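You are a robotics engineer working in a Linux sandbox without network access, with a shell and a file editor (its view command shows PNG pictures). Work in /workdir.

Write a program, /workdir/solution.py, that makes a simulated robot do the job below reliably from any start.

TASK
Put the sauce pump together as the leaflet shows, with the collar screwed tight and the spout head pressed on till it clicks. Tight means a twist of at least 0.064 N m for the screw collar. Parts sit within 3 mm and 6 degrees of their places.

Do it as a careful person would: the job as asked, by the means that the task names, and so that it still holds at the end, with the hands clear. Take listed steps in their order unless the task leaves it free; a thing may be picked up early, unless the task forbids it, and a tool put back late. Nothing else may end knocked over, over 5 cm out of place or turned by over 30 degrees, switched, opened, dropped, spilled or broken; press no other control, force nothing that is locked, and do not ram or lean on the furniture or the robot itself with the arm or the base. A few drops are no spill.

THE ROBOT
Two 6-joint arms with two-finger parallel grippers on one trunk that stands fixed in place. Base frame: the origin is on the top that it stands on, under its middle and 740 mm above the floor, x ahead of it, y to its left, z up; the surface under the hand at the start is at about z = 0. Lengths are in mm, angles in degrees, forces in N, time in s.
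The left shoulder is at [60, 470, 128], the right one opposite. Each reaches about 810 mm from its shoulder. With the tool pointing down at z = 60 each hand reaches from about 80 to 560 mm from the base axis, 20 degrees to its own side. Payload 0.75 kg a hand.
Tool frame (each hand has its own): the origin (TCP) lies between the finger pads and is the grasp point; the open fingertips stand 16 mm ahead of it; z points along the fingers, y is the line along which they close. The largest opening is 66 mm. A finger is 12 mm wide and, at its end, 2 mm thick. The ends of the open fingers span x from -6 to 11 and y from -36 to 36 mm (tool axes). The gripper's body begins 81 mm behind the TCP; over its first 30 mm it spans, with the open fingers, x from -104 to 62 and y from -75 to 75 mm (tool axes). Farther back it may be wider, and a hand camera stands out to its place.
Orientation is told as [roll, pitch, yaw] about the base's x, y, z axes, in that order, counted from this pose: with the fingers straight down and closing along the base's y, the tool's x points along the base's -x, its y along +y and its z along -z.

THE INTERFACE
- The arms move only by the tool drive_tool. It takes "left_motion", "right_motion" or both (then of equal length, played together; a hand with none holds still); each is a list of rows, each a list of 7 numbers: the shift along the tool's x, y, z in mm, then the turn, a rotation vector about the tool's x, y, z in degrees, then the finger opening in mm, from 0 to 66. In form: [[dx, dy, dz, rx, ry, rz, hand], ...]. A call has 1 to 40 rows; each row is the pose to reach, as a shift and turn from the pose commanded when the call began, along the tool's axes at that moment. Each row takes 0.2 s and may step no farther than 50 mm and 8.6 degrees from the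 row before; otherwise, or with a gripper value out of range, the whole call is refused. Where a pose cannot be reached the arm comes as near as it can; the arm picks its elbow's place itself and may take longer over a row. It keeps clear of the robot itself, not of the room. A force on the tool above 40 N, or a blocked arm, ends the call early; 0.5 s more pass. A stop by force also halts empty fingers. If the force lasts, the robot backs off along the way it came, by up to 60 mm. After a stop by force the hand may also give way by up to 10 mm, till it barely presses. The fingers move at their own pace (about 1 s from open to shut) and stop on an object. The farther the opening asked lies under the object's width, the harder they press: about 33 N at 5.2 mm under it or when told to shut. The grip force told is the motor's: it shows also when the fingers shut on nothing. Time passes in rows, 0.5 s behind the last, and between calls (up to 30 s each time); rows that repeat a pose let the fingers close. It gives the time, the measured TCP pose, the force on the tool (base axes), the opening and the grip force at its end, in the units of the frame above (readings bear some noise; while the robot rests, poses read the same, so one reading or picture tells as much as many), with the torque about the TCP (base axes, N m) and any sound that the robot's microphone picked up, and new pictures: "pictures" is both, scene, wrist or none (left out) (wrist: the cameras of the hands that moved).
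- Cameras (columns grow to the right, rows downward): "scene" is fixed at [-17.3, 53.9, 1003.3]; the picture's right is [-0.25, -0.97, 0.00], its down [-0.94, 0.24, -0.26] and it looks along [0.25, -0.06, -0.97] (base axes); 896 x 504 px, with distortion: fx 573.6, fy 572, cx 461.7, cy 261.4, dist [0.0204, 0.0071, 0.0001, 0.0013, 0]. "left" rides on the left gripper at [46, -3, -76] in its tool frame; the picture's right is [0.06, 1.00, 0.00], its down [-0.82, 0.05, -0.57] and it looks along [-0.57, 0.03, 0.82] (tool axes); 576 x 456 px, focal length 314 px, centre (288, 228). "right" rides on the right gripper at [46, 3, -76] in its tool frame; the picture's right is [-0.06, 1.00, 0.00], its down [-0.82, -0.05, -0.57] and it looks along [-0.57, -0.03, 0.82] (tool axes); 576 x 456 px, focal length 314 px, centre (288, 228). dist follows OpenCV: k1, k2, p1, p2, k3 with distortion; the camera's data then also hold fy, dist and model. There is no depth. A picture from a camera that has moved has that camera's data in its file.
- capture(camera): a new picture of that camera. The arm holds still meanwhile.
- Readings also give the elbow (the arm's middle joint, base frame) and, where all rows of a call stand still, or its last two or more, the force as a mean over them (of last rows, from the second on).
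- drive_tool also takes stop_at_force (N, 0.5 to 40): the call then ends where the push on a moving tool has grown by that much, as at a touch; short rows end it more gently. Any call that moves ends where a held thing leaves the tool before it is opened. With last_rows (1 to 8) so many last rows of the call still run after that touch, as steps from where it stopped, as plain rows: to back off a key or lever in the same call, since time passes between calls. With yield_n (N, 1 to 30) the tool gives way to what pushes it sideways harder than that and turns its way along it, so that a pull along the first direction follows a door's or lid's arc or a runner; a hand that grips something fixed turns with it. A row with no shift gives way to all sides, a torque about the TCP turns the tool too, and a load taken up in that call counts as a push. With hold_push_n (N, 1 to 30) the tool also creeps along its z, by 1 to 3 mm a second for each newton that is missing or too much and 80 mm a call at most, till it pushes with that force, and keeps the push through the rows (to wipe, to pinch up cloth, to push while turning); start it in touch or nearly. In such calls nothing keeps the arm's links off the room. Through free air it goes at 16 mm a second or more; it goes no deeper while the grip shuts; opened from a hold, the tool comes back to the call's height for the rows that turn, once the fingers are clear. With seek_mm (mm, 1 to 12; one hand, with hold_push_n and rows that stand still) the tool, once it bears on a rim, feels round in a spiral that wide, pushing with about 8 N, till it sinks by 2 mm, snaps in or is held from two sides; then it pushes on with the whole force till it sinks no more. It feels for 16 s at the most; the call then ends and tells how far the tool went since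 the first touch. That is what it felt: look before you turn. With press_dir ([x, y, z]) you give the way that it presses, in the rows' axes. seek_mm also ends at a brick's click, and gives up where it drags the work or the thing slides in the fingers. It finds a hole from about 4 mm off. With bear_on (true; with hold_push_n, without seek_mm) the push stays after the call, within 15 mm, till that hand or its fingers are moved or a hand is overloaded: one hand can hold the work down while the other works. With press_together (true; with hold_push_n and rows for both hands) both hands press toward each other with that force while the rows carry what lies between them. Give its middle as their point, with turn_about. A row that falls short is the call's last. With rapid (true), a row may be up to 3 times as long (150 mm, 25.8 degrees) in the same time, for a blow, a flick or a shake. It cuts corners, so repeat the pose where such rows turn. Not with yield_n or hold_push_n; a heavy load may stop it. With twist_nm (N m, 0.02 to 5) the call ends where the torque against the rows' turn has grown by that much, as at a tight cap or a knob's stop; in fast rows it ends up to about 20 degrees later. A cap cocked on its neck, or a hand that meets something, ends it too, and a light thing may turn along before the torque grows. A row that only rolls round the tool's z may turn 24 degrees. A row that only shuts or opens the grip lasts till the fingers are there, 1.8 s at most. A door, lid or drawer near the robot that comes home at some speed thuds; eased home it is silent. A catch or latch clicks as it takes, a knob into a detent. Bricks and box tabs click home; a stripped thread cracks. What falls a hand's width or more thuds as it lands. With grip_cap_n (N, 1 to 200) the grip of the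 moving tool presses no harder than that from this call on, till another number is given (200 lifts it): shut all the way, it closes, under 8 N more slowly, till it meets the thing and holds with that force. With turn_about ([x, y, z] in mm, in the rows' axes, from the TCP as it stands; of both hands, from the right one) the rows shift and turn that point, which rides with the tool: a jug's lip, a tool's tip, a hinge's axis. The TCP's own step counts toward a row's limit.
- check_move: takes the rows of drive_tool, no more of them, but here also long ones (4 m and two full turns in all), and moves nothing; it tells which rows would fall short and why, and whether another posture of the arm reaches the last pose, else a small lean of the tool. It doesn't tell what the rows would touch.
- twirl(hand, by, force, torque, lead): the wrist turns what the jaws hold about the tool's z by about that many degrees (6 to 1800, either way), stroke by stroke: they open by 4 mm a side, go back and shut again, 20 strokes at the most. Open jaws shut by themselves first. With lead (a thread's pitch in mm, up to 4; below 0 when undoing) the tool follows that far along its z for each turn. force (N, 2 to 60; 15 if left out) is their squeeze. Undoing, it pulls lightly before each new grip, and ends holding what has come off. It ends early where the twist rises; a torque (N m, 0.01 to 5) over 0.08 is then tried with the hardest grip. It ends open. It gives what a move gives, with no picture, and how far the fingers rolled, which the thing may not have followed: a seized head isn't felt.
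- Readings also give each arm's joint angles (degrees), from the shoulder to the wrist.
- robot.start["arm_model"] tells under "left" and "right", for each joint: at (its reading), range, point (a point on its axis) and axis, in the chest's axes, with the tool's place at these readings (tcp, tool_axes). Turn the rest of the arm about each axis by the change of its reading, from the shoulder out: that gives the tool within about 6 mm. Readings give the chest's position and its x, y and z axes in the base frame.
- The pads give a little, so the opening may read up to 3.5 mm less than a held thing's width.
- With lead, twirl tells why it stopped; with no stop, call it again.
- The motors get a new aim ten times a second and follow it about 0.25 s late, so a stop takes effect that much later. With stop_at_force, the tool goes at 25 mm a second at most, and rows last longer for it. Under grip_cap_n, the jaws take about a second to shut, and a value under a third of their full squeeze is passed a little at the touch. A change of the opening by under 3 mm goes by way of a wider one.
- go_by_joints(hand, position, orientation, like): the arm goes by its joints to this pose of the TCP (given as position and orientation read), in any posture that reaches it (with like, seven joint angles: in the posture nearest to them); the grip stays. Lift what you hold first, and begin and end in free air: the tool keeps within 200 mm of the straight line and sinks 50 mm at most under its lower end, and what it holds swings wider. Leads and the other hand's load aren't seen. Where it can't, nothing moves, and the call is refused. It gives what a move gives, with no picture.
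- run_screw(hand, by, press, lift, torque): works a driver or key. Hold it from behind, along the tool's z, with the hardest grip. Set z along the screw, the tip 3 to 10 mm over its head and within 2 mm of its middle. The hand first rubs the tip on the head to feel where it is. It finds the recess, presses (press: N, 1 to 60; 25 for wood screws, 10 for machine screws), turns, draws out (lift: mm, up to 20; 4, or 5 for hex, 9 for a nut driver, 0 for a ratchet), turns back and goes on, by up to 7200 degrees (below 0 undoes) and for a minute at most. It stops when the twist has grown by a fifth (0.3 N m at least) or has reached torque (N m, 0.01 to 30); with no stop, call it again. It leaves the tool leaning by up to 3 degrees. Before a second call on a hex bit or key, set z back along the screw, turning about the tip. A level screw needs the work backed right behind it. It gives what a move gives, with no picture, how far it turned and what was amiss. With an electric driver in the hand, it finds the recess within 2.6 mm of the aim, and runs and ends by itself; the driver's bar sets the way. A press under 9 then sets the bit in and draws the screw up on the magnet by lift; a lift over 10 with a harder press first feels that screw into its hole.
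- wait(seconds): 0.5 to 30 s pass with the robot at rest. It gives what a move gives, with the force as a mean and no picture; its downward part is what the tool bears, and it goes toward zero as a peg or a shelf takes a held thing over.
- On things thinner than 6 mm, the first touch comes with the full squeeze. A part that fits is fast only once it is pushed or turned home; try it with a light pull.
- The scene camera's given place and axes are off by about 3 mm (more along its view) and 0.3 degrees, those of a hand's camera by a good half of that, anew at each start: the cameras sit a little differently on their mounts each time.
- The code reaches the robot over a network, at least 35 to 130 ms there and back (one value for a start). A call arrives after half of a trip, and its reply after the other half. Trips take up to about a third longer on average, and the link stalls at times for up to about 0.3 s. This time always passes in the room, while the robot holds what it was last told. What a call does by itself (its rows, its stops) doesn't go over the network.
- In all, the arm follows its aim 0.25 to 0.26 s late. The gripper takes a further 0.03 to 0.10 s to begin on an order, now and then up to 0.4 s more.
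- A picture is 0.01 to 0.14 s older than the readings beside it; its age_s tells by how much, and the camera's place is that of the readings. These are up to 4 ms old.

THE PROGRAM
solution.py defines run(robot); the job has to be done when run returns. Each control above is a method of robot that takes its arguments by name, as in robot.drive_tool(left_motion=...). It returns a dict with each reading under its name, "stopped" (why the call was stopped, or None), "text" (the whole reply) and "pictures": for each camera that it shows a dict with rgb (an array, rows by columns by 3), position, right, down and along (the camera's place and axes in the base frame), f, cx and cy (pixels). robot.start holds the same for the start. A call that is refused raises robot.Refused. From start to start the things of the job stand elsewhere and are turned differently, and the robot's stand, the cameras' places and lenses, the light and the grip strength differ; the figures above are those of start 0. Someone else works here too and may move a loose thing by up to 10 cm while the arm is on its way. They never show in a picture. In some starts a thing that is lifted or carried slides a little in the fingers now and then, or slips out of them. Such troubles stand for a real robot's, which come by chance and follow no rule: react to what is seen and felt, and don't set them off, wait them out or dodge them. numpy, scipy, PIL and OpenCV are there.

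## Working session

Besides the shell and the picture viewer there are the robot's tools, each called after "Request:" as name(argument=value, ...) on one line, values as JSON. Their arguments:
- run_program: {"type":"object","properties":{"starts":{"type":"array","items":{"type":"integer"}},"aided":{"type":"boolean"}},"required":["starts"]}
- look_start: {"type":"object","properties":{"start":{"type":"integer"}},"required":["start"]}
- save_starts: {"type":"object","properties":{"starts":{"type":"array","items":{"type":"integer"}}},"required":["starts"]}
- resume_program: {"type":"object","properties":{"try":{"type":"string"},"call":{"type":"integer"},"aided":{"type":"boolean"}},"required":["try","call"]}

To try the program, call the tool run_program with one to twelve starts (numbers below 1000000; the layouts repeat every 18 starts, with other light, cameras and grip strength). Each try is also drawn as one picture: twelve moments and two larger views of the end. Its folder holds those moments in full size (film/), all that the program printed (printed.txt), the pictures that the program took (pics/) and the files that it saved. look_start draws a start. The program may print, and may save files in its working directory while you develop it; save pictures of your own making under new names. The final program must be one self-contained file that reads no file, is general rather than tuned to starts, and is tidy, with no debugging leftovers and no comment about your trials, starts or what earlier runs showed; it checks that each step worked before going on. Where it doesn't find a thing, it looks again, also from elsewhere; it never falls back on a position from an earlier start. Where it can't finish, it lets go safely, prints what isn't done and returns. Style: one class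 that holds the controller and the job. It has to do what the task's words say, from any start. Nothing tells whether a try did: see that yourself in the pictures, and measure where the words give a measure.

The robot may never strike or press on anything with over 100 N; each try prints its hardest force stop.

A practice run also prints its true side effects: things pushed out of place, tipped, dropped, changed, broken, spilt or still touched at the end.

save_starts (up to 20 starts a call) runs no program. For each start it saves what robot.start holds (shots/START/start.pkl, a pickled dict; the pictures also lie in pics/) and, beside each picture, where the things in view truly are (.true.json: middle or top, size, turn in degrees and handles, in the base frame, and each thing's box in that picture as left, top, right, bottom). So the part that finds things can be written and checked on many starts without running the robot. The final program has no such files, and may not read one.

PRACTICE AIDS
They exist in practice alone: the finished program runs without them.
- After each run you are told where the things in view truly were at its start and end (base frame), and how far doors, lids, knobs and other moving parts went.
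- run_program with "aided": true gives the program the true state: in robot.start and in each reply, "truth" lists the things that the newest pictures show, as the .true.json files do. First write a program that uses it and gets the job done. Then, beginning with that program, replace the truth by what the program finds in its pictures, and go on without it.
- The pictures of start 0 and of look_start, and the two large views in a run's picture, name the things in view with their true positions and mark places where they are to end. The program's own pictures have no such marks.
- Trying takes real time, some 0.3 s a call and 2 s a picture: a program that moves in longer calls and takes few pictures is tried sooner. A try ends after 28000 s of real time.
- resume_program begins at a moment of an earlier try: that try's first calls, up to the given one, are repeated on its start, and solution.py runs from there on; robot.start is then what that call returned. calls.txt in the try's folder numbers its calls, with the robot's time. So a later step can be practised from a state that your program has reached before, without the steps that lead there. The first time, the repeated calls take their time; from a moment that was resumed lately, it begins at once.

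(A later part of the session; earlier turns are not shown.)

```bash
cd /workdir; cat src/50_job.py
```

```text
# ---------------------------------------------------------------- the hands and the job's measures

# What the joints' commands must lead by: always, and in the direction in which they move.
SAG = np.array([0, -.95, -.4, 0, -.12, 0])
FRICTION = np.array([.2, .65, .45, .25, .25, .15])
RUN_UP = np.array([.6, -.9, -.7, .7, .8, .7])
LOWEST_JOINTS, HIGHEST_JOINTS = np.array([-165, -90, 22, -100, 8, -168]), np.array([165, 66, 160, 100, 120, 168])
ELBOW_OVERHANG = 78.0
PARK = {hand: frame([300, 440 * side, 260], pointing(0)) for hand, side in SIDE.items()}
OTHER = {"left": "right", "right": "left"}
OPEN = 66.0

# The hand as balls in tool axes (x, y, z, radius); a finger's y counts from its inner face.
FINGER_BALLS = np.array([[0, 1, 14.5, 1.6], [7.3, 1, 14.5, 1.6], [-1, 3.5, 7, 3.5], [7, 3.5, 7, 3.5], [-3, 6, -2, 5],
                         [7, 6, -2, 5], [-7, 11, -14, 8], [8, 11, -14, 8], [-12, 15, -30, 11], [11, 15, -30, 11],
                         [-15, 19, -48, 14], [14, 19, -48, 14], [0, 20, -68, 16]])
PALM_BALLS = np.array([[0, y, -88, 22] for y in range(-60, 61, 24)] + [[50, 0, -82, 15], [32, 0, -84, 10]]
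                      + [[x, y, z, 22] for x, z in ((-92, -116), (-65, -125)) for y in (-12, 12)]
                      + [[0, 0, z, 42] for z in (-125, -165, -205)])
PINCH = np.array([3.6, 0, 9.0])

# Where a part may be pinched: height on its axis, width there, and the tool's leans from that axis.
# The first way is the one in which it is fitted, with no more than the fit's lean.
PINCHES = {"lid": [(21.5, 49.6, (0, 10, 20))],
           "barrel": [(95.5, 31, (0, 12, 25)), (50, 32, (45, 60))],
           "ball": [(9.5, 16, (0, 15, 30, 45))],
           "spring": [(27, 24.6, (0, 12, 25)), (22, 24.6, (45, 60))],
           "plunger": [(68, 11.6, (0, 12, 25)), (40, 11.6, (45, 60))],
           "collar": [(10, 42, (0, 15, 30))],
           "head": [(23, 33.7, (0, 12, 25))]}

# The parts in the leaflet's order: what each goes on, the height of its foot on that, and its turns that fit;
# then, counted from that seat, the heights at which it enters and at which the hand lets it go.
FITS = {"lid": Record(base="jar", seat=77, turns=(0, 180), entry=8, release=0, lean=10),
        "barrel": Record(base="lid", seat=-53, turns=range(0, 360, 30), entry=82, release=0, lean=12),
        "ball": Record(base="barrel", seat=4, turns=range(0, 360, 30), entry=98, release=100, lean=30),
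        "spring": Record(base="barrel", seat=28, turns=range(0, 360, 30), entry=74, release=59, lean=12),
        "plunger": Record(base="barrel", seat=64, turns=range(0, 360, 30), entry=38, release=0, lean=12),
        "collar": Record(base="plunger", seat=25, turns=range(0, 360, 30), entry=61, release=7, lean=0),
        "head": Record(base="plunger", seat=71.3, turns=(-90,), entry=15, release=0, lean=12)}
# How a part may have come to rest other than upright: its axis' tilt and its roll about that axis.
TUMBLES = {"barrel": [(84.5, 0)], "spring": [(90, 0)], "plunger": [(95.5, 0)], "collar": [(180, 0), (90, 0)],
           "head": [(180, 0), (90, 80), (90, -80)]}
LARGE, SMALL = ("lid", "lid tray", "parts tray", "jar"), ("collar", "head", "barrel", "plunger", "spring", "ball")
TABLE, BEHIND_TABLE = np.array([[-70, -440], [550, 440]]), np.array([[420, -250], [720, 350]])
LEAST_MATCH, SURE_MATCH, ATTEMPTS = .33, .42, 7
# Where the left hand looks to see its half of the table, and from which turn and pitch.
SURVEY = ((270, 300, 20, 25), (270, 300, -70, 5), (130, 240, -50, 20), (60, 150, 0, 15), (250, 110, -70, 15),
          (270, 100, 20, -5), (300, 60, -10, 30), (300, 130, 100, 10), (420, 220, 30, 10))
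FLOORS = {"lid tray": ((83, 128), 4.0), "parts tray": ((83, 128), 4.0), "lid": ((98, 58), 11.8)}
SQUARE_DEPTH, THREAD_PITCH, TIGHT_TWIST = 15.0, 3.0, .12
HOPS = [0 * X] + [radius * rot(Z * turn) @ X for radius, first in ((1.3, 0), (2.5, 30))
                  for turn in first + np.array([0, 180, 60, 240, 120, 300])]
HELD = (.7, 1, 1, .7, .4, .7)
DROPPED = ("ball", "spring")


def within_limits(joints):
    """Whether the arm can take these joint angles with its elbow still over the table."""
    if joints is None or (joints < LOWEST_JOINTS).any() or (joints > HIGHEST_JOINTS).any():
        return False
    swing, shoulder = np.radians(joints[:2])
    return (UPPER_ARM[0] * np.cos(shoulder) + UPPER_ARM[2] * np.sin(shoulder)) * np.sin(swing) > -ELBOW_OVERHANG


def looking_at(point, yaw, pitch, distance):
    """The tool's pose from which the hand's camera sees the point between the fingertips."""
    axes = pointing(yaw, pitch)
    return frame(point - axes @ (np.array([46, 0, -76]) + distance * unit(np.array([-.5, 0, .87]))), axes)


def hand_balls(gap):
    finger = FINGER_BALLS + [0, gap / 2, 0, 0]
    return np.vstack([np.stack([finger, finger * [1, -1, 1, 1]], 1).reshape(-1, 4), PALM_BALLS])


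def hand_bottom(pose):
    balls = hand_balls(OPEN)
    return (carry(pose, balls[:, :3])[:, 2] - balls[:, 3]).min()


def extremes(form, pose):
    """The lowest and the highest point of a shape in this pose."""
    heights = [carry(pose, form.ball * Z)[2] + side * form.ball for side in (1, -1)] * bool(form.ball)
    for low, high in form.blocks:
        reach = abs(pose[2, :3]) @ (high - low) / 2
        heights += [carry(pose, (low + high) / 2)[2] + side * reach for side in (1, -1)]
    for part in form.rods:
        reach = part.radius * np.sqrt(max(0.0, 1 - (pose[2, :3] @ part.axis) ** 2))
        heights += [carry(pose, part.start + part.axis * along)[2] + side * reach
                    for along in (0, part.span) for side in (1, -1)]
    return min(heights), max(heights)


def resting(name, tilt=0, roll=0, turns=(0,)):
    """Poses in which a thing rests on the table with its middle over the origin."""
    pose = frame(axes=rot(Y * tilt) @ rot(Z * roll)) @ frame(-Z * np.mean(extremes(SHAPES[name], frame())))
    return [upright(-Z * extremes(SHAPES[name], pose)[0], turn) @ pose for turn in turns]


def rests(name, fallen):
    """The poses with which to scan the table for a thing, and those to try at the likeliest places."""
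    if name not in SMALL:
        every = resting(name, -61, 0, range(-30, 30, 2)) if name == "leaflet" else resting(name, 0, 0, range(0, 180, 3))
        every = [shifted(pose, 4 * Z * (name == "lid")) for pose in every]
        return every[::2], every
    first = [frame(), frame(7 * Z)] if name == "ball" else [frame()]
    every = resting(name, turns=range(0, 360, 10)) if name == "head" else list(first)
    for tilt, roll in TUMBLES.get(name, ()):
        if fallen or tilt == 180:
            poses = resting(name, tilt, roll, range(0, 360, 10) if name == "head" or tilt < 180 else (0,))
            first, every = first + poses[::2] * (tilt < 180), every + poses
    return first, every


def backed(pose, distance):
    return shifted(pose, -distance * pose[:3, 2])


def middle_of(body):
    return carry(body.pose, Z * np.mean(extremes(body.shape, frame())))


def around(place, reach):
    return place[:2] + np.array([[-reach], [reach]])


def spread_of(body, height=1.0):
    """How far a thing at rest may be from its guess: turns, then shifts."""
    tilt = .1 if abs(body.pose[2, 2]) > .999 else 3
    return tilt, tilt, 3, 5, 5, height


def body_of(name, pose, spread=(.1, .1, 3, 5, 5, .3)):
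    return Record(name=name, shape=SHAPES[name], pose=pose, guess=pose, spread=np.array(spread, float), hand=None,
                  match=0.0, seen=0.0, lost=False)


class PumpJob:
    """The controller and the job.  A step that goes wrong raises RuntimeError, and is then begun anew."""

    def __init__(self, robot):
        self.robot = robot
        self.errors = {"left": 0 * ERROR_SPREAD, "right": 0 * ERROR_SPREAD, "scene": 0 * SCENE_SPREAD}
        self.things, self.fixtures, self.built = {}, {"stand": body_of("stand", frame())}, ["jar"]
        self.heard, self.failed_grasps, self.setbacks = "", [], 0
        self.note(robot.start)
        self.command = dict(self.read)
        self.goal = dict(self.joints)
        self.way = {hand: np.zeros(6) for hand in SIDE}
        self.trim = {hand: np.zeros(6) for hand in SIDE}
        self.opening = {hand: OPEN for hand in SIDE}

    # ------------------------------------------------------------ readings and pictures

    def note(self, reply):
        self.reply = reply
        self.heard += str(reply.get("heard") or "")
        self.read = {hand: frame(reply[hand + "_position"], Rotation.from_euler(
            "xyz", reply[hand + "_orientation"], degrees=True).as_matrix() @ DOWN) for hand in SIDE}
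        self.joints = {hand: np.array(reply[hand + "_joint angles"], float)[[0, 1, 3, 4, 5, 6]] for hand in SIDE}
        return reply

    def tool(self, hand):
        return arm_error(hand, self.joints[hand], self.errors[hand])[0] @ self.read[hand]

    def gap(self, hand):
        return self.reply[hand + "_finger_gap"]

    def look(self, camera):
        if camera in SIDE:
            reply, gap = self.drive(camera, self.leading(camera, [self.goal[camera]]), "wrist"), self.gap(camera)
        else:
            reply, gap = self.robot.capture(camera=camera), None
        view = make_view(camera, reply["pictures"][camera], self.read, self.joints, gap)
        set_camera(view, self.errors)
        return view

    def held(self, hand):
        return next((body for body in self.things.values() if body.hand == hand), None)

    def world_pose(self, body):
        return self.tool(body.hand) @ body.pose if body.hand else body.pose

    def solids(self):
        return [body for body in self.things.values() if body.shape is not TRAY and not body.lost]

    # ------------------------------------------------------------ moving

    def joints_to(self, hand, pose):
        """The readings at which the tool truly has this pose, or None if the arm can't take it."""
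        joints = joints_for(hand, shifted(pose, -25 * unit(pose[:3, 3] - SHOULDER[hand])))
        for _ in range(3):
            if joints is not None:
                joints = joints_for(hand, inverse(arm_error(hand, joints, self.errors[hand])[0]) @ pose)
        return joints if within_limits(joints) else None

    def reach(self, hand, pose):
        joints = self.joints_to(hand, pose)
        if joints is None:
            raise RuntimeError("a pose was out of reach")
        return joints

    def restart_from_readings(self, hand):
        self.command[hand], self.goal[hand], self.way[hand] = self.read[hand], self.joints[hand], np.zeros(6)

    def reset_aim(self, hand):
        """Makes the pose that the arm is told known again; the hand has to be in free air."""
        position, orientation, joints = (self.reply[f"{hand}_{key}"] for key in ("position", "orientation", "joint angles"))
        self.restart_from_readings(hand)
        self.trim[hand] = np.zeros(6)
        self.note(self.robot.go_by_joints(hand=hand, position=np.add(position, 8 * Z).tolist(), orientation=orientation,
                                          like=joints))
        self.command[hand] = shifted(self.command[hand], 8 * Z)

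    def drive(self, hand, commands, pictures="none", **options):
        """Plays commanded joint angles, one row each or more where the step is long."""
        poses = [self.command[hand]]
        for joints in commands:
            last, step = poses[-1], step_between(poses[-1], chain(hand, joints)[0])
            count = int(max(length(step[:3]) / 8, length(step[3:]) / 46)) + 1
            poses += [nudged(last, step * k / count) for k in range(1, count + 1)]
        for first in range(1, len(poses), 40):
            steps = [inverse(self.command[hand]) @ pose for pose in poses[first:first + 40]]
            rows = [[*step[:3, 3].tolist(), *rotvec(step).tolist(), self.opening[hand]] for step in steps]
            self.note(self.robot.drive_tool(**{hand + "_motion": rows}, pictures=pictures, **options))
            self.command[hand] = poses[first + len(rows) - 1]
            if self.reply["stopped"]:
                self.restart_from_readings(hand)
                raise RuntimeError(self.reply["stopped"])
        return self.reply

    def leading(self, hand, path):
        """The commands that make the joints follow this path against their friction."""
        commands = []
        for joints in path:
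            change = (joints - self.goal[hand]) / .06
            self.way[hand] = (self.way[hand] + change * (abs(change) > .15)).clip(-1, 1)
            self.goal[hand] = joints
            commands.append(joints + SAG + self.trim[hand] + FRICTION * self.way[hand])
        return commands

    def line_to(self, hand, start, end, pace):
        """Joint angles along a straight line of the tool, at most pace mm apart."""
        first, last = chain(hand, start)[0][:3, 3], chain(hand, end)[0][:3, 3]
        count = int(max(length(last - first) / pace, length(end - start) / min(6.0, pace / 2))) + 1
        path = []
        for share in np.arange(1, count) / count:
            between = start + share * (end - start)
            straight = joints_for(hand, frame(first + share * (last - first), chain(hand, between)[0][:3, :3]))
            path.append(straight if within_limits(straight) and abs(straight - between).max() < 40 else between)
        return path + [end]

    def move(self, hand, *poses, pace=32.0):
        """Takes the tool along straight lines through these poses."""
        path = [self.goal[hand]]
        for pose in poses:
            path += self.line_to(hand, path[-1], self.reach(hand, pose), pace)
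        self.drive(hand, self.leading(hand, path[1:] + path[-1:]))

    def settle(self, hand, pose, tolerance=.5):
        """Brings the tool exactly to a pose in free air; each try comes from a little above and aside."""
        end = self.reach(hand, pose)
        for gain in (.9, .6, .6, .6, .6):
            path = self.line_to(hand, self.goal[hand], end + RUN_UP, 25)
            commands = self.leading(hand, path + [end + RUN_UP * share for share in (1, .7, .4, .15, 0, 0)])
            self.way[hand][[0, 3, 5]] = 0
            self.drive(hand, commands + self.leading(hand, [end]))
            miss = step_between(self.tool(hand), pose)
            miss = max(length(miss[3:5]), abs(miss[5]) / 2, length(miss[:3]))
            if miss < tolerance:
                return
            self.trim[hand] = (self.trim[hand] + gain * (end - self.joints[hand])).clip(-1.5, 1.5)
        if miss > 4:
            self.reset_aim(hand)
            raise RuntimeError("the hand didn't get to its pose")

    def grip(self, hand, opening):
        self.opening[hand] = float(min(opening, OPEN))
        self.drive(hand, self.leading(hand, [self.goal[hand]]))

    def ceiling(self, start, end):
        """The height above which nothing stands between two places, even if a loose part was moved meanwhile."""
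        way = np.linspace(start[:2], end[:2], 20)
        return max([105.0 * ("barrel" not in self.built), 40.0]
                   + [extremes(body.shape, body.pose)[1] for body in self.things.values() if not body.hand
                      and (body.name not in self.built or length(way - body.pose[:2, 3]).min() < 190)])

    def climb(self, hand, pose, height):
        """Poses from this one up to a height: straight up where the arm can, and away from the camera's pole."""
        poses = [pose]
        while poses[-1][2, 3] < height - 3:
            up = shifted(poses[-1], Z * min(30.0, height - poses[-1][2, 3]))
            outward = (up[:3, 3] - SHOULDER[hand]) * [1, 1, 0]
            aside = (shifted(up, unit(outward) * np.sign(350 - length(outward)) * by) for by in range(0, 160, 6))
            poses.append(next((one for one in aside if self.joints_to(hand, one) is not None), up))
        clear = shifted(poses[-1], X * (150 - poses[-1][0, 3]))
        return poses + [clear] * bool(length(poses[-1][:2, 3]) < 150 and self.joints_to(hand, clear) is not None)

    def go_over(self, hand, pose):
        """Goes up till hand and load clear everything, across, and down to the pose."""
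        here, load = chain(hand, self.goal[hand])[0], self.held(hand)
        here = arm_error(hand, self.goal[hand], self.errors[hand])[0] @ here
        hanging = max(one[2, 3] - min(hand_bottom(one), extremes(load.shape, one @ load.pose)[0] if load else np.inf)
                      for one in (here, pose))
        height = self.ceiling(here[:3, 3], pose[:3, 3]) + 20 + hanging
        self.move(hand, *self.climb(hand, here, height)[1:], *self.climb(hand, pose, height)[::-1])
        miss = step_between(self.tool(hand), pose)
        if length(miss[:3]) > 5 or length(miss[3:]) > 16:
            self.reset_aim(hand)
            raise RuntimeError("the arm fell short")

    def park(self, hand):
        if length(self.tool(hand)[:3, 3] - PARK[hand][:3, 3]) > 50:
            self.go_over(hand, PARK[hand])

    # ------------------------------------------------------------ planning

    def floor_at(self, places, part=None):
        """The height of what a part would stand on at these places."""
        heights = 0.0 * places[..., 2]
        for name, (half_size, top) in FLOORS.items():
            body = self.things.get(name)
            if body and body is not part and not body.hand and not body.lost:
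                inside = (abs(carry(inverse(body.pose), places)[..., :2]) < half_size).all(-1)
                heights = np.maximum(heights, inside * (top + body.pose[2, 3] * (name == "lid")))
        return heights

    def room(self, poses, gap, without=()):
        """The least room that the hand has in these poses, counted more strictly for its bulky parts."""
        balls = hand_balls(gap)
        centres = np.array([carry(pose, balls[:, :3]) for pose in poses])
        margins = balls[:, 3] + (-balls[:, 2] / 12).clip(0, 6)
        rooms = [20 * ((centres[..., 2] - margins).min() - self.floor_at(poses[0][:3, 3]))]
        for body in (*self.things.values(), *self.fixtures.values()):
            if body.name not in without and not body.hand and not body.lost:
                gaps = clearance(body.shape, carry(inverse(body.pose), centres)) - margins
                rooms.append(gaps.min() * (2 if body.shape is TRAY else 1))
        return min(rooms)

    def strain(self, hand, pose):
        """A cost for how awkward a pose is for the arm; infinite where it can't take it."""
        joints = joints_for(hand, pose)
        if joints is None or not 45 < joints[2] < 115 or joints[4] > 105:
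            joints = self.joints_to(hand, pose)
        if not within_limits(joints) or joints[2] < 30 or abs(joints[5]) > 160:
            return np.inf
        return (max(0.0, 50 - joints[2]) / 14) ** 2 + (joints[5] / 110) ** 4 + (joints[3] / 50) ** 2

    def grasps(self, part, most_lean):
        """Ways to take a part with the jaws level: the tool's pose in the part's frame, the width, a cost."""
        for height, width, leans in PINCHES[part.name]:
            for lean in {side * one for one in leans for side in (1, -1) if one <= most_lean}:
                for turn in range(0, 360, 90 if part.name == "lid" else 15):
                    grasp = frame(height * Z, pointing(turn, lean)) @ frame(-PINCH)
                    taking = part.pose @ grasp
                    if abs(taking[2, 1]) > .3 or taking[2, 2] > -.45 or part.name == "head" and abs(wrap(turn, 180)) > 45:
                        continue
                    failures = sum(length(step_between(taking, other)) < 25 for other in self.failed_grasps)
                    yield grasp, width, abs(lean) / 8 + 10 * abs(taking[2, 1]) + 5 * failures

    def plan(self, part, goals, most_lean, headroom):
        """The easiest hand, grasp and goal with which to take a part to one of the goals, or None."""
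        best, options = Record(cost=100.0, hand=None), []
        for grasp, width, cost in self.grasps(part, most_lean):
            for hand in SIDE:
                taking = part.pose @ grasp
                strain = sum(self.strain(hand, one) for one in (taking, backed(taking, 45), shifted(taking, 30 * Z))) / 2
                options.append((cost + strain, hand, grasp, width))
        for cost, hand, grasp, width in sorted(options, key=lambda option: option[0]):
            if cost >= best.cost:
                break
            way = [backed(part.pose @ grasp, back) for back in (0, 20, 45)]
            way += [shifted(way[-1], Z * up) for up in (30, 60, 100)]
            spare, room = max(((spare, self.room(way, min(OPEN, width + spare), [part.name])) for spare in (22, 14, 8)),
                              key=lambda one: min(one[1], 8) + one[0] / 5)
            if room < .5:
                continue
            cost += (22 - spare) / 5 + 12 / (room + .5)
            for goal, extra in goals:
                if cost + extra < best.cost and length(goal[:2, 3] - SHOULDER[hand][:2]) < 680:
                    way = [goal @ grasp, shifted(goal @ grasp, Z * headroom), backed(goal @ grasp, 45)]
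                    total = cost + extra + self.strain(hand, way[1]) * (3 if headroom else 1)
                    if total < best.cost and self.strain(hand, way[0]) + self.strain(hand, way[2]) < np.inf:
                        total += 12 / max(.01, self.room(way, width + 14, [part.name, *self.built * (headroom > 0)]))
                        if total < best.cost:
                            best = Record(cost=total, hand=hand, grasp=grasp, goal=goal, width=width, spare=spare)
        return best if best.hand else None

    def free_spots(self, part):
        """The roomiest places to stand a part on that both arms reach, each with a cost."""
        spots = np.array([[x, y, 0.0] for x in range(110, 420, 10) for y in range(-100, 110, 10)])
        spots[:, 2] = self.floor_at(spots, part)
        worth = np.full(len(spots), 70.0)
        for other in (*self.things.values(), *self.fixtures.values()):
            if other is not part and not other.lost:
                gaps = clearance(other.shape, carry(inverse(self.world_pose(other)), spots + 5 * Z))
                worth = np.minimum(worth, 3 * (gaps - 22) if other.shape is TRAY else gaps - 20)
        farthest = np.max([length(spots[:, :2] - SHOULDER[hand][:2]) for hand in SIDE], 0)
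        worth -= .8 * (farthest - 515).clip(0)
        for _ in range(6):
            spot = spots[worth.argmax()]
            yield spot, (70 - worth.max()) / 12
            worth[length(spots - spot) < 35] = -np.inf
```

```bash
cd /workdir; cat src/60_find.py
```

```text
    # ------------------------------------------------------------ looking about

    def view_from(self, hand, point, turn, pitch, distance):
        """A list of one picture of a point, from about this turn off the arm's own direction; empty if none can be had."""
        options, top, yaw = [], self.ceiling(point, point) + 12, heading(point - SHOULDER[hand]) + turn
        for more_turn in range(-180, 180, 20):
            for lean in (0, -15, 15, -30, -45):
                poses = (looking_at(point, yaw + more_turn, pitch + lean, distance + more) for more in range(0, 160, 30))
                pose = next((pose for pose in poses if hand_bottom(pose) > top), None)
                if pose is not None:
                    options.append((abs(more_turn) / 30 + abs(lean) / 12 + self.strain(hand, pose) / 2, pose))
        for cost, pose in sorted(options, key=lambda option: option[0]):
            if cost < np.inf and self.room([pose], OPEN) > 20 and self.joints_to(hand, pose) is not None:
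                return [self.view_at(hand, pose)]
        return []

    def view_at(self, hand, pose):
        self.park(OTHER[hand])
        self.opening[hand] = OPEN
        self.go_over(hand, pose)
        return self.look(hand)

    def views_of(self, point, turns, pitch, distance, hand=None):
        """Pictures of a point from several sides, by the nearest empty hand."""
        hand = hand or min(SIDE, key=lambda one: length(point - SHOULDER[one]) + 1000 * bool(self.held(one)))
        return [view for turn in turns for view in self.view_from(hand, point, turn, pitch, distance)]

    def survey(self, more_turn=0):
        """Pictures of the whole table, from both hands and, with the arms out of its way, the scene camera."""
        views = []
        for hand, side in SIDE.items():
            for x, y, turn, pitch in SURVEY if not self.held(hand) else ():
                views += self.view_from(hand, np.array([x, side * y, 30.0]), side * (turn + more_turn), pitch, 270)
            self.park(hand)
        return [self.look("scene")] + views

    # ------------------------------------------------------------ finding things

    def refine(self, views, bodies, spread, steps=None):
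        """Fits bodies to these pictures, after a search over steps for the first of them."""
        if steps is not None:
            search(views, bodies[0], self.solids(), steps)
        for body in bodies:
            body.guess, body.spread = body.pose, np.array(spread, float)
        adjust(views, bodies, self.solids(), self.errors, (3, 2, 1.5, 1, 1))

    def ground(self, part):
        """Takes a part that seems to lean, float or sink a little as resting squarely on what is under it."""
        if tilt_of(part.pose) < 2:
            part.pose = upright(part.pose[:3, 3], yaw_of(part.pose))
        above = extremes(part.shape, part.pose)[0] - self.floor_at(middle_of(part), part)
        if above < 3.5:
            part.pose = shifted(part.pose, -above * Z)

    def taken(self, name, place):
        """Whether something that is already known stands where this thing would be."""
        for other in (*self.things.values(), *self.fixtures.values()):
            if other.name != name and not other.lost and not other.hand:
                local = carry(inverse(other.pose), place + 6 * Z)
                if other.shape is TRAY:
                    if SHAPES[name] is TRAY and length(local) < 150:
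                        return True
                elif (name, other.name) != ("lid tray", "lid") and clearance(other.shape, local) < 4:
                    return True
        return False

    def scan(self, views, name, area, fallen=False):
        """The likeliest poses of a thing within an area of the table, best first."""
        (first, every), probe, hits = rests(name, fallen), body_of(name, frame()), []
        step = 2.5 if name in SMALL else 4
        steps = grid(0, 0, 0, (12 * step, step), (12 * step, step), 0)
        (west, south), (east, north) = area + [[12 * step], [12 * step]]
        for centre in np.mgrid[west:east:25 * step, south:north:25 * step, :1].reshape(3, -1).T:
            steps[:, 5] = self.floor_at(steps[:, 3:] + centre) if name in SMALL else 0
            for pose in first:
                probe.pose = shifted(pose, centre)
                hits.append((search(views, probe, (), steps, 2), probe.pose[:3, 3] - pose[:3, 3]))
        places, found = [], []
        for hit, place in sorted(hits, key=lambda hit: -hit[0]):
            if len(places) == 10 or places and hit < .3 * found[0][0] - 1:
                break
            if all(length(place - other) > 12 for other in places) and not self.taken(name, place):
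                places.append(place)
                bodies = [body_of(name, shifted(pose, place)) for pose in every]
                scores = [search(views, body, self.solids(), grid(0, 0, 0, (6, 1), (6, 1), 0)) for body in bodies]
                found.append((max(scores), bodies[np.argmax(scores)]))
        found = [body for _, body in sorted(found, key=lambda hit: -hit[0])[:4]]
        for body in found:
            self.refine(views, [body], spread_of(body, 3))
            body.match *= min(1.0, .3 + np.divide(*colours_seen(views, body, self.solids())).min())
        return sorted(found, key=lambda body: -body.match * body.seen / (body.seen + 30))

    def find(self, name, views, area=TABLE, fallen=False):
        """Looks for a thing in these pictures, and takes closer ones where it is in doubt; tells if it was found."""
        for body in self.scan(views, name, area, fallen)[:3]:
            if .25 < body.match and (body.match < SURE_MATCH or body.seen < 120 or name in SMALL and tilt_of(body.pose) > 9):
                closer = self.views_of(middle_of(body), (-50, 50), 5, 190 if name in SMALL else 280)
                body = next(iter(self.scan(closer, name, around(middle_of(body), 25), fallen)), body)
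            if body.match > LEAST_MATCH:
                self.things[name] = body
                self.ground(body)
                return True
        return False

    def find_again(self, name):
        """Looks for a thing about where it was last known, then all over the table."""
        if name in self.things:
            place = middle_of(self.things[name]) * [1, 1, 0]
            views = self.views_of(place + 30 * Z, (-70, 0, 70), 15, 290)
            if any(self.find(name, views, around(place, 150), fallen) for fallen in (False, True)):
                return
        views = self.survey(self.setbacks % 3 * 25 - 25)
        if not any(self.find(name, views, TABLE, fallen) for fallen in (False, True)):
            raise RuntimeError(f"the {name} wasn't found")

    def calibrate(self, views):
        """Works out the errors of both arms and all cameras from the large things' outlines."""
        large, hiding = [self.things[name] for name in LARGE if name in self.things], self.solids()
        self.errors.update({hand: 0 * ERROR_SPREAD for hand in SIDE})
        for view in views:
            set_camera(view, self.errors)
        for hand in SIDE:
            self.errors[hand] = rough_errors([view for view in views if view.name == hand], large, hiding)
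        for view in views:
            set_camera(view, self.errors)
        for body in large:
            body.pose = upright([*body.pose[:2, 3], rests(body.name, False)[0][0][2, 3]], yaw_of(body.pose))
            body.guess, body.spread = body.pose, np.array(spread_of(body, .3))
        adjust(views, large, hiding, self.errors, (6, 5, 4, 3, 2, 1.5, 1, 1), True)

    def find_large(self, views, least):
        """Looks in these pictures for the large things that aren't known yet; tells whether any turned up."""
        known = len(self.things)
        for name in LARGE:
            if name not in self.things and (name != "lid tray" or "lid" in self.things):
                area = around(self.things["lid"].pose[:3, 3], 90) if name == "lid tray" else TABLE
                self.things.update({name: body for body in self.scan(views, name, area)[:1] if body.match > least})
        return len(self.things) > known

    def face_label(self, views):
        """Turns the jar's frame so that its label faces along -y."""
        jar = self.things["jar"]
        for more_turns in ((-80, 0, 80), (-130, 130), ()):
            sides = [body_of("label", jar.pose @ upright(0 * Z, turn)) for turn in (0, 180)]
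            reds = [colours_seen(views, side, self.solids())[0, 0] for side in sides]
            if max(reds) > 25 + 4 * min(reds):
                jar.pose = sides[np.argmax(reds)].pose
                return
            views = views + self.views_of(middle_of(jar), more_turns, -15, 280)
        raise RuntimeError("the jar's label wasn't found")

    def get_to_know_table(self):
        """Finds the large things, calibrates the arms against them, and finds the leaflet and the small parts."""
        self.things = {}
        views = self.survey(self.setbacks % 3 * 25)
        for view in views[self.setbacks % 2:]:
            self.find_large([view], .28 if view.name == "scene" else .5)
        for _ in range(2 * bool(self.things)):
            self.calibrate(views)
            self.things = {name: body for name, body in self.things.items() if body.match > SURE_MATCH}
            if not self.find_large(views, LEAST_MATCH):
                break
        if "jar" not in self.things or "lid" not in self.things:
            raise RuntimeError("the jar or the lid wasn't found")
        for body in self.scan(views, "leaflet", BEHIND_TABLE)[:1]:
            self.fixtures.update({"leaflet": body} if body.match > SURE_MATCH else {})
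        missing = [name for name in SMALL if not self.find(name, views)]
        self.face_label(views)
        for name in missing:
            if name not in self.things:
                self.find_again(name)

    def find_pump_again(self):
        """Finds the jar, or the lid on it, after it was moved; what is in it has gone along."""
        jar, top = self.things["jar"], self.things[self.built[min(1, len(self.built) - 1)]]
        before = top.pose
        for name in self.built:
            self.things[name].lost = True
        views = self.views_of(middle_of(jar), (-70, 0, 70), 5, 320)
        tries = [body_of(top.name, before @ upright(0 * Z, turn)) for turn in range(-84, 90, 6)]
        scores = [search(views, body, (), grid(0, 0, (2, 2), (120, 3), (120, 3), 0), 2) for body in tries]
        best = tries[np.argmax(scores)]
        self.refine(views, [best], spread_of(best))
        if best.match < LEAST_MATCH:
            raise RuntimeError("the jar wasn't found")
        for name in self.built:
            self.things[name].pose, self.things[name].lost = best.pose @ inverse(before) @ self.things[name].pose, False
```

```bash
cd /workdir; cat src/70_steps.py
```

```text
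    # ------------------------------------------------------------ taking and setting down

    def sight(self, hand, part, reach):
        """Measures a loose part from close by; it counts as lost if it isn't about where it was."""
        self.ground(part)
        before = part.pose
        self.refine([self.look(hand)], [part], spread_of(part), grid(0, 0, 0, (reach, 1), (reach, 1), 0))
        if part.match < .27:
            part.pose, part.lost = before, True
            raise RuntimeError(f"the {part.name} wasn't where it had been")
        if length(part.pose[:3, 3] - before[:3, 3]) > 12:
            raise RuntimeError(f"the {part.name} had been moved")

    def check_grip(self, part):
        if abs(self.gap(part.hand) + 1 - part.width) > 4:
            raise RuntimeError(f"the {part.name} wasn't held")

    def check_hold(self, part, view):
        """Notices whether the part has left the fingers, slid down in them or swung between them."""
        self.check_grip(part)
        if part.name in DROPPED:
            return
        before, slides = part.pose, np.outer(range(13), [0, 0, 0, *-view.tools[part.hand][2, :3]])
        for swings in ((0,), range(-30, 31, 2)):
            tries = []
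            for swing in swings:
                part.pose = frame(PINCH, rot(Y * swing)) @ frame(-PINCH) @ before
                tries.append((search([view], part, self.solids(), slides), part.pose))
            part.pose = max(tries, key=lambda one: one[0])[1]
            if length(step_between(before, part.pose)) < 2.5:
                part.pose = before
            self.refine([view], [part], HELD)
            if part.match > .4:
                return

    def take(self, part, plan):
        hand = plan.hand
        self.park(OTHER[hand])
        self.opening[hand] = min(OPEN, plan.width + plan.spare)
        self.failed_grasps.append(part.pose @ plan.grasp)
        self.go_over(hand, backed(part.pose @ plan.grasp, 45))
        self.sight(hand, part, 25)
        self.settle(hand, backed(part.pose @ plan.grasp, 22), 1.5)
        self.sight(hand, part, 6)
        self.settle(hand, backed(part.pose @ plan.grasp, 22), .8)
        self.move(hand, part.pose @ plan.grasp, pace=8)
        self.sight(hand, part, 0)
        self.grip(hand, 0)
        if abs(self.gap(hand) + 1 - plan.width) > 4:
            self.grip(hand, plan.width + plan.spare)
            part.lost = True
            raise RuntimeError(f"the fingers missed the {part.name}")
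        part.pose, part.hand, part.width = inverse(self.tool(hand)) @ part.pose, hand, plan.width
        pinch = carry(part.pose @ plan.grasp, PINCH)
        squared = rot(np.degrees(np.cross(part.pose[:3, 2], -Y * part.pose[1, 2])))
        if part.name == "lid":
            squared = rot(Z * -wrap(yaw_of(part.pose), 90)) @ squared
        part.pose = frame(pinch * [1, 0, 1], squared) @ frame(-pinch) @ part.pose
        here = self.tool(hand)
        self.move(hand, shifted(here, 12 * Z), shifted(here, 30 * Z), pace=8)
        self.check_hold(part, self.look(hand))
        self.failed_grasps.pop()

    def holding_at(self, part, goal, height):
        return shifted(goal, Z * height) @ inverse(part.pose)

    def height_over(self, part, goal):
        return self.world_pose(part)[2, 3] - goal[2, 3]

    def lower(self, part, goal, height, lowest, press=4.0):
        """Lowers a held part over the goal till the hand trails by press mm; gives the height that it got to."""
        while height > lowest:
            before, height = self.height_over(part, goal), max(lowest, height - 4)
            self.move(part.hand, self.holding_at(part, goal, height), pace=5)
            reached = self.height_over(part, goal)
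            pushed = self.reply[part.hand + "_ft_force"][2] > 8
            if reached - height > press + 5 * (not pushed) and before - reached < 1.5:
                break
        return self.height_over(part, goal)

    def ease_down(self, part, goal, start, lowest):
        """Lowers a held part in small steps, steering as it goes; tells whether it got down without a touch."""
        hand, forces = part.hand, []
        for height in np.linspace(start, lowest, round((start - lowest) / 1.3) + 1)[1:]:
            self.move(hand, self.holding_at(part, goal, height))
            forces.append(self.reply[hand + "_ft_force"][2])
            if forces[-1] > min(np.median(forces), 4) + 3.3:
                return False
            self.trim[hand] = self.trim[hand] + .3 * (self.goal[hand] - self.joints[hand])
        return True

    def release(self, part, spare=14.0):
        """Stops pressing, opens the fingers and draws them back."""
        hand, here = part.hand, self.tool(part.hand)
        self.goal[hand] = self.joints[hand]
        self.grip(hand, 0)
        part.pose, part.hand = self.world_pose(part), None
        self.grip(hand, part.width + spare)
        self.move(hand, backed(here, 20), backed(here, 40), pace=8)

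    def set_down(self, part, goal):
        hand = part.hand
        self.go_over(hand, self.holding_at(part, goal, 24))
        self.settle(hand, self.holding_at(part, goal, 14), 1.5)
        self.check_hold(part, self.look(hand))
        if self.lower(part, goal, 14, -8, 3) > 8:
            raise RuntimeError(f"something was in the {part.name}'s way")
        self.release(part)
        part.pose = upright([*part.pose[:2, 3], goal[2, 3]], yaw_of(part.pose))
        self.sight(hand, part, 8)

    def seat(self, name, turn):
        """Where a part's foot belongs; the turn counts from the jar's."""
        fit = FITS[name]
        base = self.things[fit.base].pose
        mouth = carry(base, Z * (fit.seat + fit.entry))
        if name == "collar":
            mouth = (mouth + self.things["barrel"].pose[:3, 3]) / 2
        return upright([*mouth[:2], base[2, 3] + fit.seat], yaw_of(self.things["jar"].pose) + turn)

    def plan_fit(self, part):
        fit = FITS[part.name]
        goals = [(shifted(self.seat(part.name, turn), Z * fit.release), 0) for turn in fit.turns]
        return self.plan(part, goals, fit.lean, fit.entry - fit.release + 12)

    def fetch(self, part):
        """Takes a part so that it can be fitted, after standing it in a better place if need be."""
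        plan = self.plan_fit(part)
        if plan is None or plan.cost > 6:
            goals = []
            for spot, cost in self.free_spots(part):
                for yaws in ((0, 180), (60, 240), (120, 300)) if part.name == "head" else (range(0, 360, 30),):
                    onward = self.plan_fit(Record(name=part.name, pose=upright(spot, yaws[0])))
                    goals += [(upright(spot, yaw), cost + onward.cost) for yaw in yaws if onward]
            aside = self.plan(part, goals, 90, 0)
            if aside and (plan is None or aside.cost + 3 < plan.cost):
                self.take(part, aside)
                self.set_down(part, aside.goal)
                plan = self.plan_fit(part)
        if plan is None:
            part.lost = True
            raise RuntimeError(f"no way was found to take the {part.name}")
        self.take(part, plan)

    def put_aside(self, part):
        """Stands a held part on a free spot."""
        options = [(cost + self.strain(part.hand, pose) + 12 / max(.01, self.room([pose], part.width + 14)), goal)
                   for spot, cost in self.free_spots(part) for goal in (upright(spot, yaw) for yaw in range(0, 360, 30))
                   for pose in [self.holding_at(part, goal, 5)]]
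        self.set_down(part, min(options, key=lambda option: option[0])[1])

    # ------------------------------------------------------------ fitting

    def sight_pump(self, views):
        """Measures what has been built so far; the jar and the parts in it go where the lid is seen."""
        lid, before = self.things["lid"], self.things["lid"].pose
        self.refine(views, [lid], (.3, .3, 2, 3, 3, 1), grid(0, 0, (4, 2), (8, 1), (8, 1), 0))
        if lid.match < .35:
            lid.pose, self.things["jar"].lost = before, True
            raise RuntimeError("the jar wasn't where it had been")
        for name in set(self.built) - {"lid"}:
            self.things[name].pose = lid.pose @ inverse(before) @ self.things[name].pose
        tops = [self.things[name] for name in ("barrel", "plunger") if name in self.built]
        if tops:
            self.refine(views, tops, (.4, .4, .1, 1.2, 1.2, .5))

    def easiest_turn(self, part):
        """The turn at which a held part is best fitted, or None if it can't be as it is held."""
        fit, costs = FITS[part.name], {}
        for turn in fit.turns:
            poses = [self.holding_at(part, self.seat(part.name, turn), up) for up in (fit.entry + 12, fit.release)]
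            costs[turn] = (3 * self.strain(part.hand, poses[0]) + self.strain(part.hand, poses[1])
                           + 12 / max(.01, self.room(poses, part.width + 14, self.built)))
        turn = min(costs, key=costs.get)
        return turn if costs[turn] < 100 and tilt_of(part.pose @ frame(axes=DOWN)) < fit.lean + 12 else None

    def look_past(self, part, views):
        """Adds a picture to the views, and measures the held part and what it goes on."""
        views.append(self.look(part.hand))
        self.check_hold(part, views[-1])
        if part.name != "lid":
            self.sight_pump(views)

    def line_up(self, part, turn):
        """Holds the part over its place, after a look past it at what it goes on."""
        hand, entry, views = part.hand, FITS[part.name].entry, []
        for height, aside in ((entry + 22, 26), (entry + 14, 0)):
            pose = self.holding_at(part, self.seat(part.name, turn), height)
            ways = [shifted(pose, unit(pose[:3, 0] * [1, 1, 0]) * -aside * share) for share in (1, .5, 0)]
            pose = next((one for one in ways if self.strain(hand, one) < np.inf), None)
            if pose is not None:
                if not views:
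                    self.go_over(hand, pose)
                self.settle(hand, pose, 1.5)
                self.look_past(part, views)

    def turn_in(self, part, goal, height):
        """Turns the barrel on the socket's rim till its square drops in; gives its pose and height then."""
        way = np.sign(self.joints[part.hand][5]) * -SIDE[part.hand] or 1
        for _ in range(33):
            goal = goal @ upright(0 * Z, 3 * way)
            self.move(part.hand, self.holding_at(part, goal, height - 6), pace=8)
            if self.height_over(part, goal) < height - 2.5:
                return goal, self.lower(part, goal, height - 6, -10)
        return goal, height

    def press_home(self, part, goal, height):
        """Lowers a part that has entered its place as far as it goes; gives the pose and height that it got to."""
        fit = FITS[part.name]
        height = self.lower(part, goal, height, fit.release - 10)
        if part.name == "head" and height < fit.entry - 6 and "snap" not in self.heard:
            height = self.lower(part, goal, height - 4, -20, 14)
        if part.name == "barrel" and abs(height - SQUARE_DEPTH) < 6:
            return self.turn_in(part, goal, height)
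        return goal, height

    def insert(self, part, turn):
        """Lowers a held part into its place; where it lands on a rim, it is lifted and tried a little aside."""
        hand, fit = part.hand, FITS[part.name]
        height, self.heard = fit.entry + 8, ""
        for hop in HOPS:
            goal, free = shifted(self.seat(part.name, turn), rot(Z * yaw_of(self.tool(hand))) @ hop), True
            if height > fit.entry:
                self.settle(hand, self.holding_at(part, goal, height), .5)
                free = self.ease_down(part, goal, height, fit.release if part.name in DROPPED else fit.entry - 6)
            else:
                self.move(hand, self.holding_at(part, goal, height), pace=4)
            height = self.height_over(part, goal)
            if part.name == "head" or free and part.name not in DROPPED:
                goal, height = self.press_home(part, goal, height - 2)
                turn = yaw_of(goal) - yaw_of(self.things["jar"].pose)
                if height > fit.release + 3 and "snap" not in self.heard:
                    self.check_hold(part, self.look(hand))
                    height = self.height_over(part, goal)
            if height < fit.release - 6:
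                break
            if height < fit.release + 3.5 or "snap" in self.heard:
                return self.check_grip(part)
            height = height + 7 if height < fit.entry - 20 else fit.entry + 8
            self.move(hand, self.holding_at(part, goal, height), pace=5)
            self.look_past(part, [])
        raise RuntimeError(f"the {part.name} didn't go into its place")

    def screw_on(self, hand, collar):
        """Twirls the collar down its thread till the wrist feels the twist rise."""
        self.refine([self.look(hand)], [collar], (.5, .5, .1, 2, 2, 2))
        self.grip(hand, OPEN)
        pose = frame(collar.pose[:3, 3] + 19 * Z, pointing(yaw_of(self.tool(hand)) + 180))
        pose = pose @ frame(axes=rot(Z * SIDE[hand] * self.joints[hand][5]))
        self.settle(hand, shifted(pose, 22 * Z), .6)
        self.move(hand, pose, pace=8)
        rolled = 0.0
        while rolled < 1300 and not (rolled and self.reply["stopped"]):
            self.note(self.robot.twirl(hand=hand, by=720, force=10, torque=TIGHT_TWIST, lead=THREAD_PITCH))
            rolled += max(90.0, self.reply["fingers rolled"])
        tight = "twist" in (self.reply["stopped"] or "")
        self.restart_from_readings(hand)
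        self.move(hand, shifted(self.tool(hand), 25 * Z), shifted(self.tool(hand), 62 * Z), pace=12)
        self.reset_aim(hand)
        return tight
```

```bash
cd /workdir; cat src/80_work.py src/90_run.py; cat dev/build.sh dev/m4.py dev/full2.py dev/wrap.py
```

```text
    # ------------------------------------------------------------ checking

    def peek(self, hand):
        """A picture straight down the barrel."""
        eye = carry(self.things["barrel"].pose, 227 * Z)
        poses = [frame(eye, pointing(yaw, pitch)) @ frame(-MOUNT[hand][:3, 3])
                 for yaw in range(0, 360, 20) for pitch in (5, 15)]
        pose = min(poses, key=lambda pose: self.strain(hand, pose))
        self.view_at(hand, pose)
        self.settle(hand, pose, 1.5)
        view = self.look(hand)
        self.sight_pump([view])
        return view

    def is_seated(self, part, hand):
        """Looks whether a part is in its place.  If it isn't, it is known where it sits instead, or lost."""
        name, fit = part.name, FITS[part.name]
        seat = self.seat(name, fit.turns[0])
        if name in DROPPED:
            self.peek(hand)
            part.pose, part.lost = seat, False
            return True
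        top = carry(seat, Z * extremes(part.shape, frame())[1])
        views = self.views_of(top, (-45, 45), -10, 190, hand)
        if name != "lid":
            self.sight_pump(views)
            seat = self.seat(name, fit.turns[0])
        part.pose = min((seat @ upright(0 * Z, turn - fit.turns[0]) for turn in fit.turns),
                        key=lambda pose: abs(wrap(yaw_of(pose) - yaw_of(part.pose))))
        seat, part.lost = part.pose, False
        steps = grid(0, 0, (12, 3) if name in ("head", "lid") else 0, (3, 1.5), (3, 1.5), (fit.entry / 2 + 6, 1))
        self.refine(views, [part], (3, 3, 5, 3, 3, 3), steps + [0, 0, 0, 0, 0, fit.entry / 2])
        if part.match < LEAST_MATCH:
            part.pose, part.lost = seat, True
            return False
        off = step_between(seat, part.pose)
        if abs(off[5]) > 2.5 or tilt_of(part.pose) > 4 or name != "lid" and length(off[3:5]) > 3:
            return False
        part.pose = shifted(part.pose, -off[5] * Z)
        return True

    # ------------------------------------------------------------ the job

    def fit(self, name):
        """Gets one part into its place from wherever it is now."""
        if self.things["jar"].lost:
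            self.find_pump_again()
        if self.things[name].lost:
            self.find_again(name)
        part = self.things[name]
        if part.hand and (name == "spring" or self.easiest_turn(part) is None):
            self.put_aside(part)
        if not part.hand:
            self.fetch(part)
        hand, turn = part.hand, self.easiest_turn(part)
        if turn is None:
            raise RuntimeError(f"the {name} couldn't be fitted as it was held")
        self.line_up(part, turn)
        self.insert(part, turn)
        self.release(part, 10 if name in DROPPED else 14)
        if name == "collar" and not self.screw_on(hand, part):
            raise RuntimeError("the collar didn't get tight")
        if not self.is_seated(part, hand):
            raise RuntimeError(f"the {name} didn't sit in its place")
        self.built.append(name)

    def get_clear(self):
        """After a setback: finds out whether a part is still held, and lifts the hands off whatever they touch."""
        for hand in SIDE:
            part = self.held(hand)
            if part:
                self.grip(hand, 0)
                if self.gap(hand) < 3:
                    part.pose, part.hand, part.lost = self.world_pose(part), None, True
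                    self.grip(hand, part.width + 8)
                else:
                    part.width = self.gap(hand) + 1
            here = self.tool(hand)
            if length(here[:3, 3] - PARK[hand][:3, 3]) > 50:
                self.move(hand, *self.climb(hand, here, here[2, 3] + 30)[1:2], pace=10)
                self.reset_aim(hand)

    def keep_trying(self, step, *arguments):
        """Begins a step anew after each setback, a few times at most; tells whether it got done."""
        for attempt in range(ATTEMPTS):
            try:
                if attempt:
                    self.get_clear()
                step(*arguments)
                return True
            except (RuntimeError, self.robot.Refused) as setback:
                self.setbacks += 1
                print(f"Setback: {setback}.")
        return False

    def let_go(self):
        for hand in SIDE:
            if self.held(hand):
                self.put_aside(self.held(hand))
            self.park(hand)

    def work(self):
        done = self.keep_trying(self.get_to_know_table) and all(self.keep_trying(self.fit, name) for name in FITS)
        self.keep_trying(self.let_go)
        if done:
            print("The pump is put together.")
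        else:
            print("Not fitted:", ", ".join(name for name in FITS if name not in self.built))


def run(robot):
    PumpJob(robot).work()
#!/bin/bash
cd /workdir
if [ -z "$1" ]; then cat src/[1-9]*.py > solution.py; else cat src/[1-8]*.py dev/wrap.py "$@" > solution.py; fi
python -c "compile(open('solution.py').read(),'s','exec')"
python dev/names.py
def tr(job,n):
    t=job.robot.truth.get(n)
    return f"{n}:{t['centre']} z{t['foot_top_z']} yaw{t['yaw']} tilt{t['tilt']}" if t else n+':?'
def feel(job,h): return f"F{np.array(job.reply[h+'_ft_force'])} gap{job.gap(h)}"
def traced(name,after):
    f=getattr(PumpJob,name)
    def g(self,*a,**k):
        t=time.process_time(); r=f(self,*a,**k); self.dt=time.process_time()-t; after(self,r,*a,**k); return r
    setattr(PumpJob,name,g)
_refine=PumpJob.refine
def refine(self,views,bodies,spread,steps=None):
    old=[b.pose for b in bodies]; _refine(self,views,bodies,spread,steps); who=sys._getframe(1).f_code.co_name
    if who=='scan' or not views: return
    for b,o in zip(bodies,old):
        w=self.world_pose(b); self.robot.say(' ',who,b.name,'by',step_between(o,b.pose).round(1),'m%.2f s%.0f'%(b.match,b.seen),'at',w[:3,3].round(1),'yaw%.0f tilt%.1f'%(yaw_of(w),tilt_of(w)),('in %s'%b.pose[:3,3].round(1)) if b.hand else '',tr(self,b.name))
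    for k,v in enumerate(views[-2:] if who=='is_seated' else views[-1:]): snap(self,v,bodies,who+'_'+bodies[0].name+'ab'[k])
PumpJob.refine=refine
def brief(b): return f"{middle_of(b).round().astype(int)} y{yaw_of(b.pose):.0f} t{tilt_of(b.pose):.0f} m{b.match:.2f} s{b.seen:.0f}"
traced('scan',lambda s,r,V,n,*a: s.robot.say('scan',n,len(V),'t%.0f'%s.dt,*[brief(b)+' |' for b in r[:2]],tr(s,n)))
traced('plan',lambda s,r,p,g,l,h: hasattr(p,'shape') and s.robot.say('plan',p.name,'none' if r is None else f'{r.hand} {r.cost:.1f} {r.spare} {s.joints_to(r.hand,p.pose@r.grasp).round()} {r.goal[:3,3].round()}','t%.1f'%s.dt))
traced('lower',lambda s,r,p,g,h,l,*a: s.robot.say('lower',p.name,'from %.1f to %.1f'%(h,r),'off',(s.world_pose(p)[:2,3]-g[:2,3]).round(1),feel(s,p.hand)))
_ease=PumpJob.ease_down
def ease(s,p,g,a,b):
    mv=s.move; log=[]
    def move(*x,**k):
        mv(*x,**k); log.append((s.reply[p.hand+'_ft_force'][2],*(rot(-Z*yaw_of(s.tool(p.hand)))@(s.world_pose(p)[:3,3]-g[:3,3]))))
    s.move=move
    try: r=_ease(s,p,g,a,b)
    finally: del s.move
    log=np.array(log); s.robot.say('ease',p.name,'FREE' if r else 'TOUCH','h%.1f'%(log[-1,3]-FITS[p.name].entry),'hop',(rot(-Z*yaw_of(s.tool(p.hand)))@(g[:3,3]-s.seat(p.name,0)[:3,3]))[:2].round(1),'off',log[:,1:3].mean(0).round(1),log[:,1:3].std(0).round(1),'last',log[-1,1:3].round(1),'Fz',*['%.0f'%f for f in log[:,0]])
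    return r
PumpJob.ease_down=ease
traced('turn_in',lambda s,r,p,g,h: s.robot.say('turn_in','%.0f deg'%wrap(yaw_of(r[0])-yaw_of(g)),'%.1f -> %.1f'%(h,r[1])))
traced('screw_on',lambda s,r,*a: s.robot.say('screw_on',r))
traced('peek',lambda s,r,*a: snap(s,r,[],'peek%d'%len(s.built)))
traced('face_label',lambda s,r,*a: s.robot.say('label: jar yaw %.0f'%yaw_of(s.things['jar'].pose),tr(s,'jar')))
traced('calibrate',lambda s,r,V: s.robot.say('cal',len(V),'t%.1f'%s.dt,*[(n,step_between(b.guess,b.pose)[2:5].round(1),round(b.match,2)) for n,b in s.things.items() if n in LARGE]))
traced('get_to_know_table',lambda s,r: checkpoint(s,'cal'))
traced('fit',lambda s,r,n: (s.robot.say('DONE',tr(s,n),s.heard),checkpoint(s,n)))
_print=print; JOB=[]
def print(*a):
    JOB[0].robot.say('PRINT',*a); _print(*[str(x)[:90] for x in a])
def safe(f):
    def run(robot):
        job=PumpJob(Spy(robot)); JOB[:]=[job]
        try: f(job)
        except Exception: job.robot.say(traceback.format_exc()); _print(traceback.format_exc()[-300:])
    return run
_fit=PumpJob.fit
def fit(s,n):
    _fit(s,n)
    if n=='barrel': s.peek('left' if length(s.tool('left')[:3,3]-PARK['left'][:3,3])>50 else 'right'); checkpoint(s,n)
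PumpJob.fit=fit
ATTEMPTS=3
@safe
def run(job): job.work()
# ---------------------------------------------------------------- DEV
import pickle, time, os, sys, traceback, glob
np.set_printoptions(precision=2, suppress=True, linewidth=200)
TN={'sauce jar':'jar','pump lid':'lid','pump barrel':'barrel','valve ball':'ball','pump spring':'spring','plunger':'plunger','screw collar':'collar','spout head':'head','green parts tray':'parts tray','green lid tray':'lid tray'}
def true_pose(t):
    n=TN[t['name']]; p=np.array([*t['centre'][:2],t['foot_top_z'][0]]); yaw=t['yaw']
    if n=='head':
        yaw-=90; p[:2]-=27.5*np.array([np.cos(np.radians(yaw)),np.sin(np.radians(yaw))])
    return upright(p,yaw)
class Spy:
    def __init__(s,robot):
        s.r=robot; s.n=0; s.truth={}; s.Refused=robot.Refused; s.start=robot.start; s.f=open('log.pkl','wb'); s.t=open('dev.txt','w'); s.put('start',{},robot.start)
    def put(s,name,kw,r):
        e={k:v for k,v in r.items() if k!='pictures'}; e['call']=name; e['kw']=kw; e['n']=s.n
        e['pictures']={c:{**{k:v for k,v in p.items() if k!='rgb'},'png':cv2.imencode('.png',np.asarray(p['rgb'])[:,:,::-1])[1].tobytes()} for c,p in (r.get('pictures') or {}).items()}
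        for t in r.get('truth') or []: s.truth[TN.get(t['name'],t['name'])]=t
        pickle.dump(e,s.f); s.f.flush()
        extra=[l for l in r.get('text','').split('\n') if not l.startswith(('left','right','time_s','chest')) and l.strip()]
        if extra and name!='start': s.say('  >>',name,' | '.join(extra)[:400])
    def say(s,*a): s.t.write(" ".join(map(str,(s.n,*a)))+"\n"); s.t.flush()
    def __getattr__(s,name):
        f=getattr(s.r,name)
        def call(**kw):
            r=f(**kw); s.n+=1; s.put(name,kw,r); return r
        return call
def dots(im,uv,col=(255,0,255),sc=1,org=(0,0),r=8):
    for u,v in uv:
        if abs(u)<3000 and abs(v)<3000: cv2.circle(im,(int(round(((u-org[0]+.5)*sc-.5)*8)),int(round(((v-org[1]+.5)*sc-.5)*8))),r,col,-1,cv2.LINE_AA,3)
def snap(job,v,bodies,tag,others=None):
    im=cv2.resize(v.rgb,None,fx=2,fy=2,interpolation=cv2.INTER_CUBIC)
    for b,col in zip(bodies,[(255,0,255),(0,255,255)]*9):
        rows,pl,n=seen_edges(v,b,job.solids() if others is None else others); dots(im,pl[in_sight(v,pl)&(rows[:,9]>0)],col,2)
    os.makedirs('ov',exist_ok=True); cv2.imwrite(f'ov/{job.robot.n:04d}_{tag}.jpg',im[:,:,::-1],[1,88])
def checkpoint(job,tag):
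    pickle.dump(({k:v for k,v in job.__dict__.items() if k!='robot'},job.robot.truth),open(f'ck_{tag}.pkl','wb')); job.robot.say('CHECKPOINT',tag)
def restore(job,path):
    d,t=pickle.load(open(path,'rb')); job.__dict__.update(d); job.robot.truth={**t,**job.robot.truth}; job.note(job.robot.start)
    for b in job.things.values(): b.shape=SHAPES[b.name]
```

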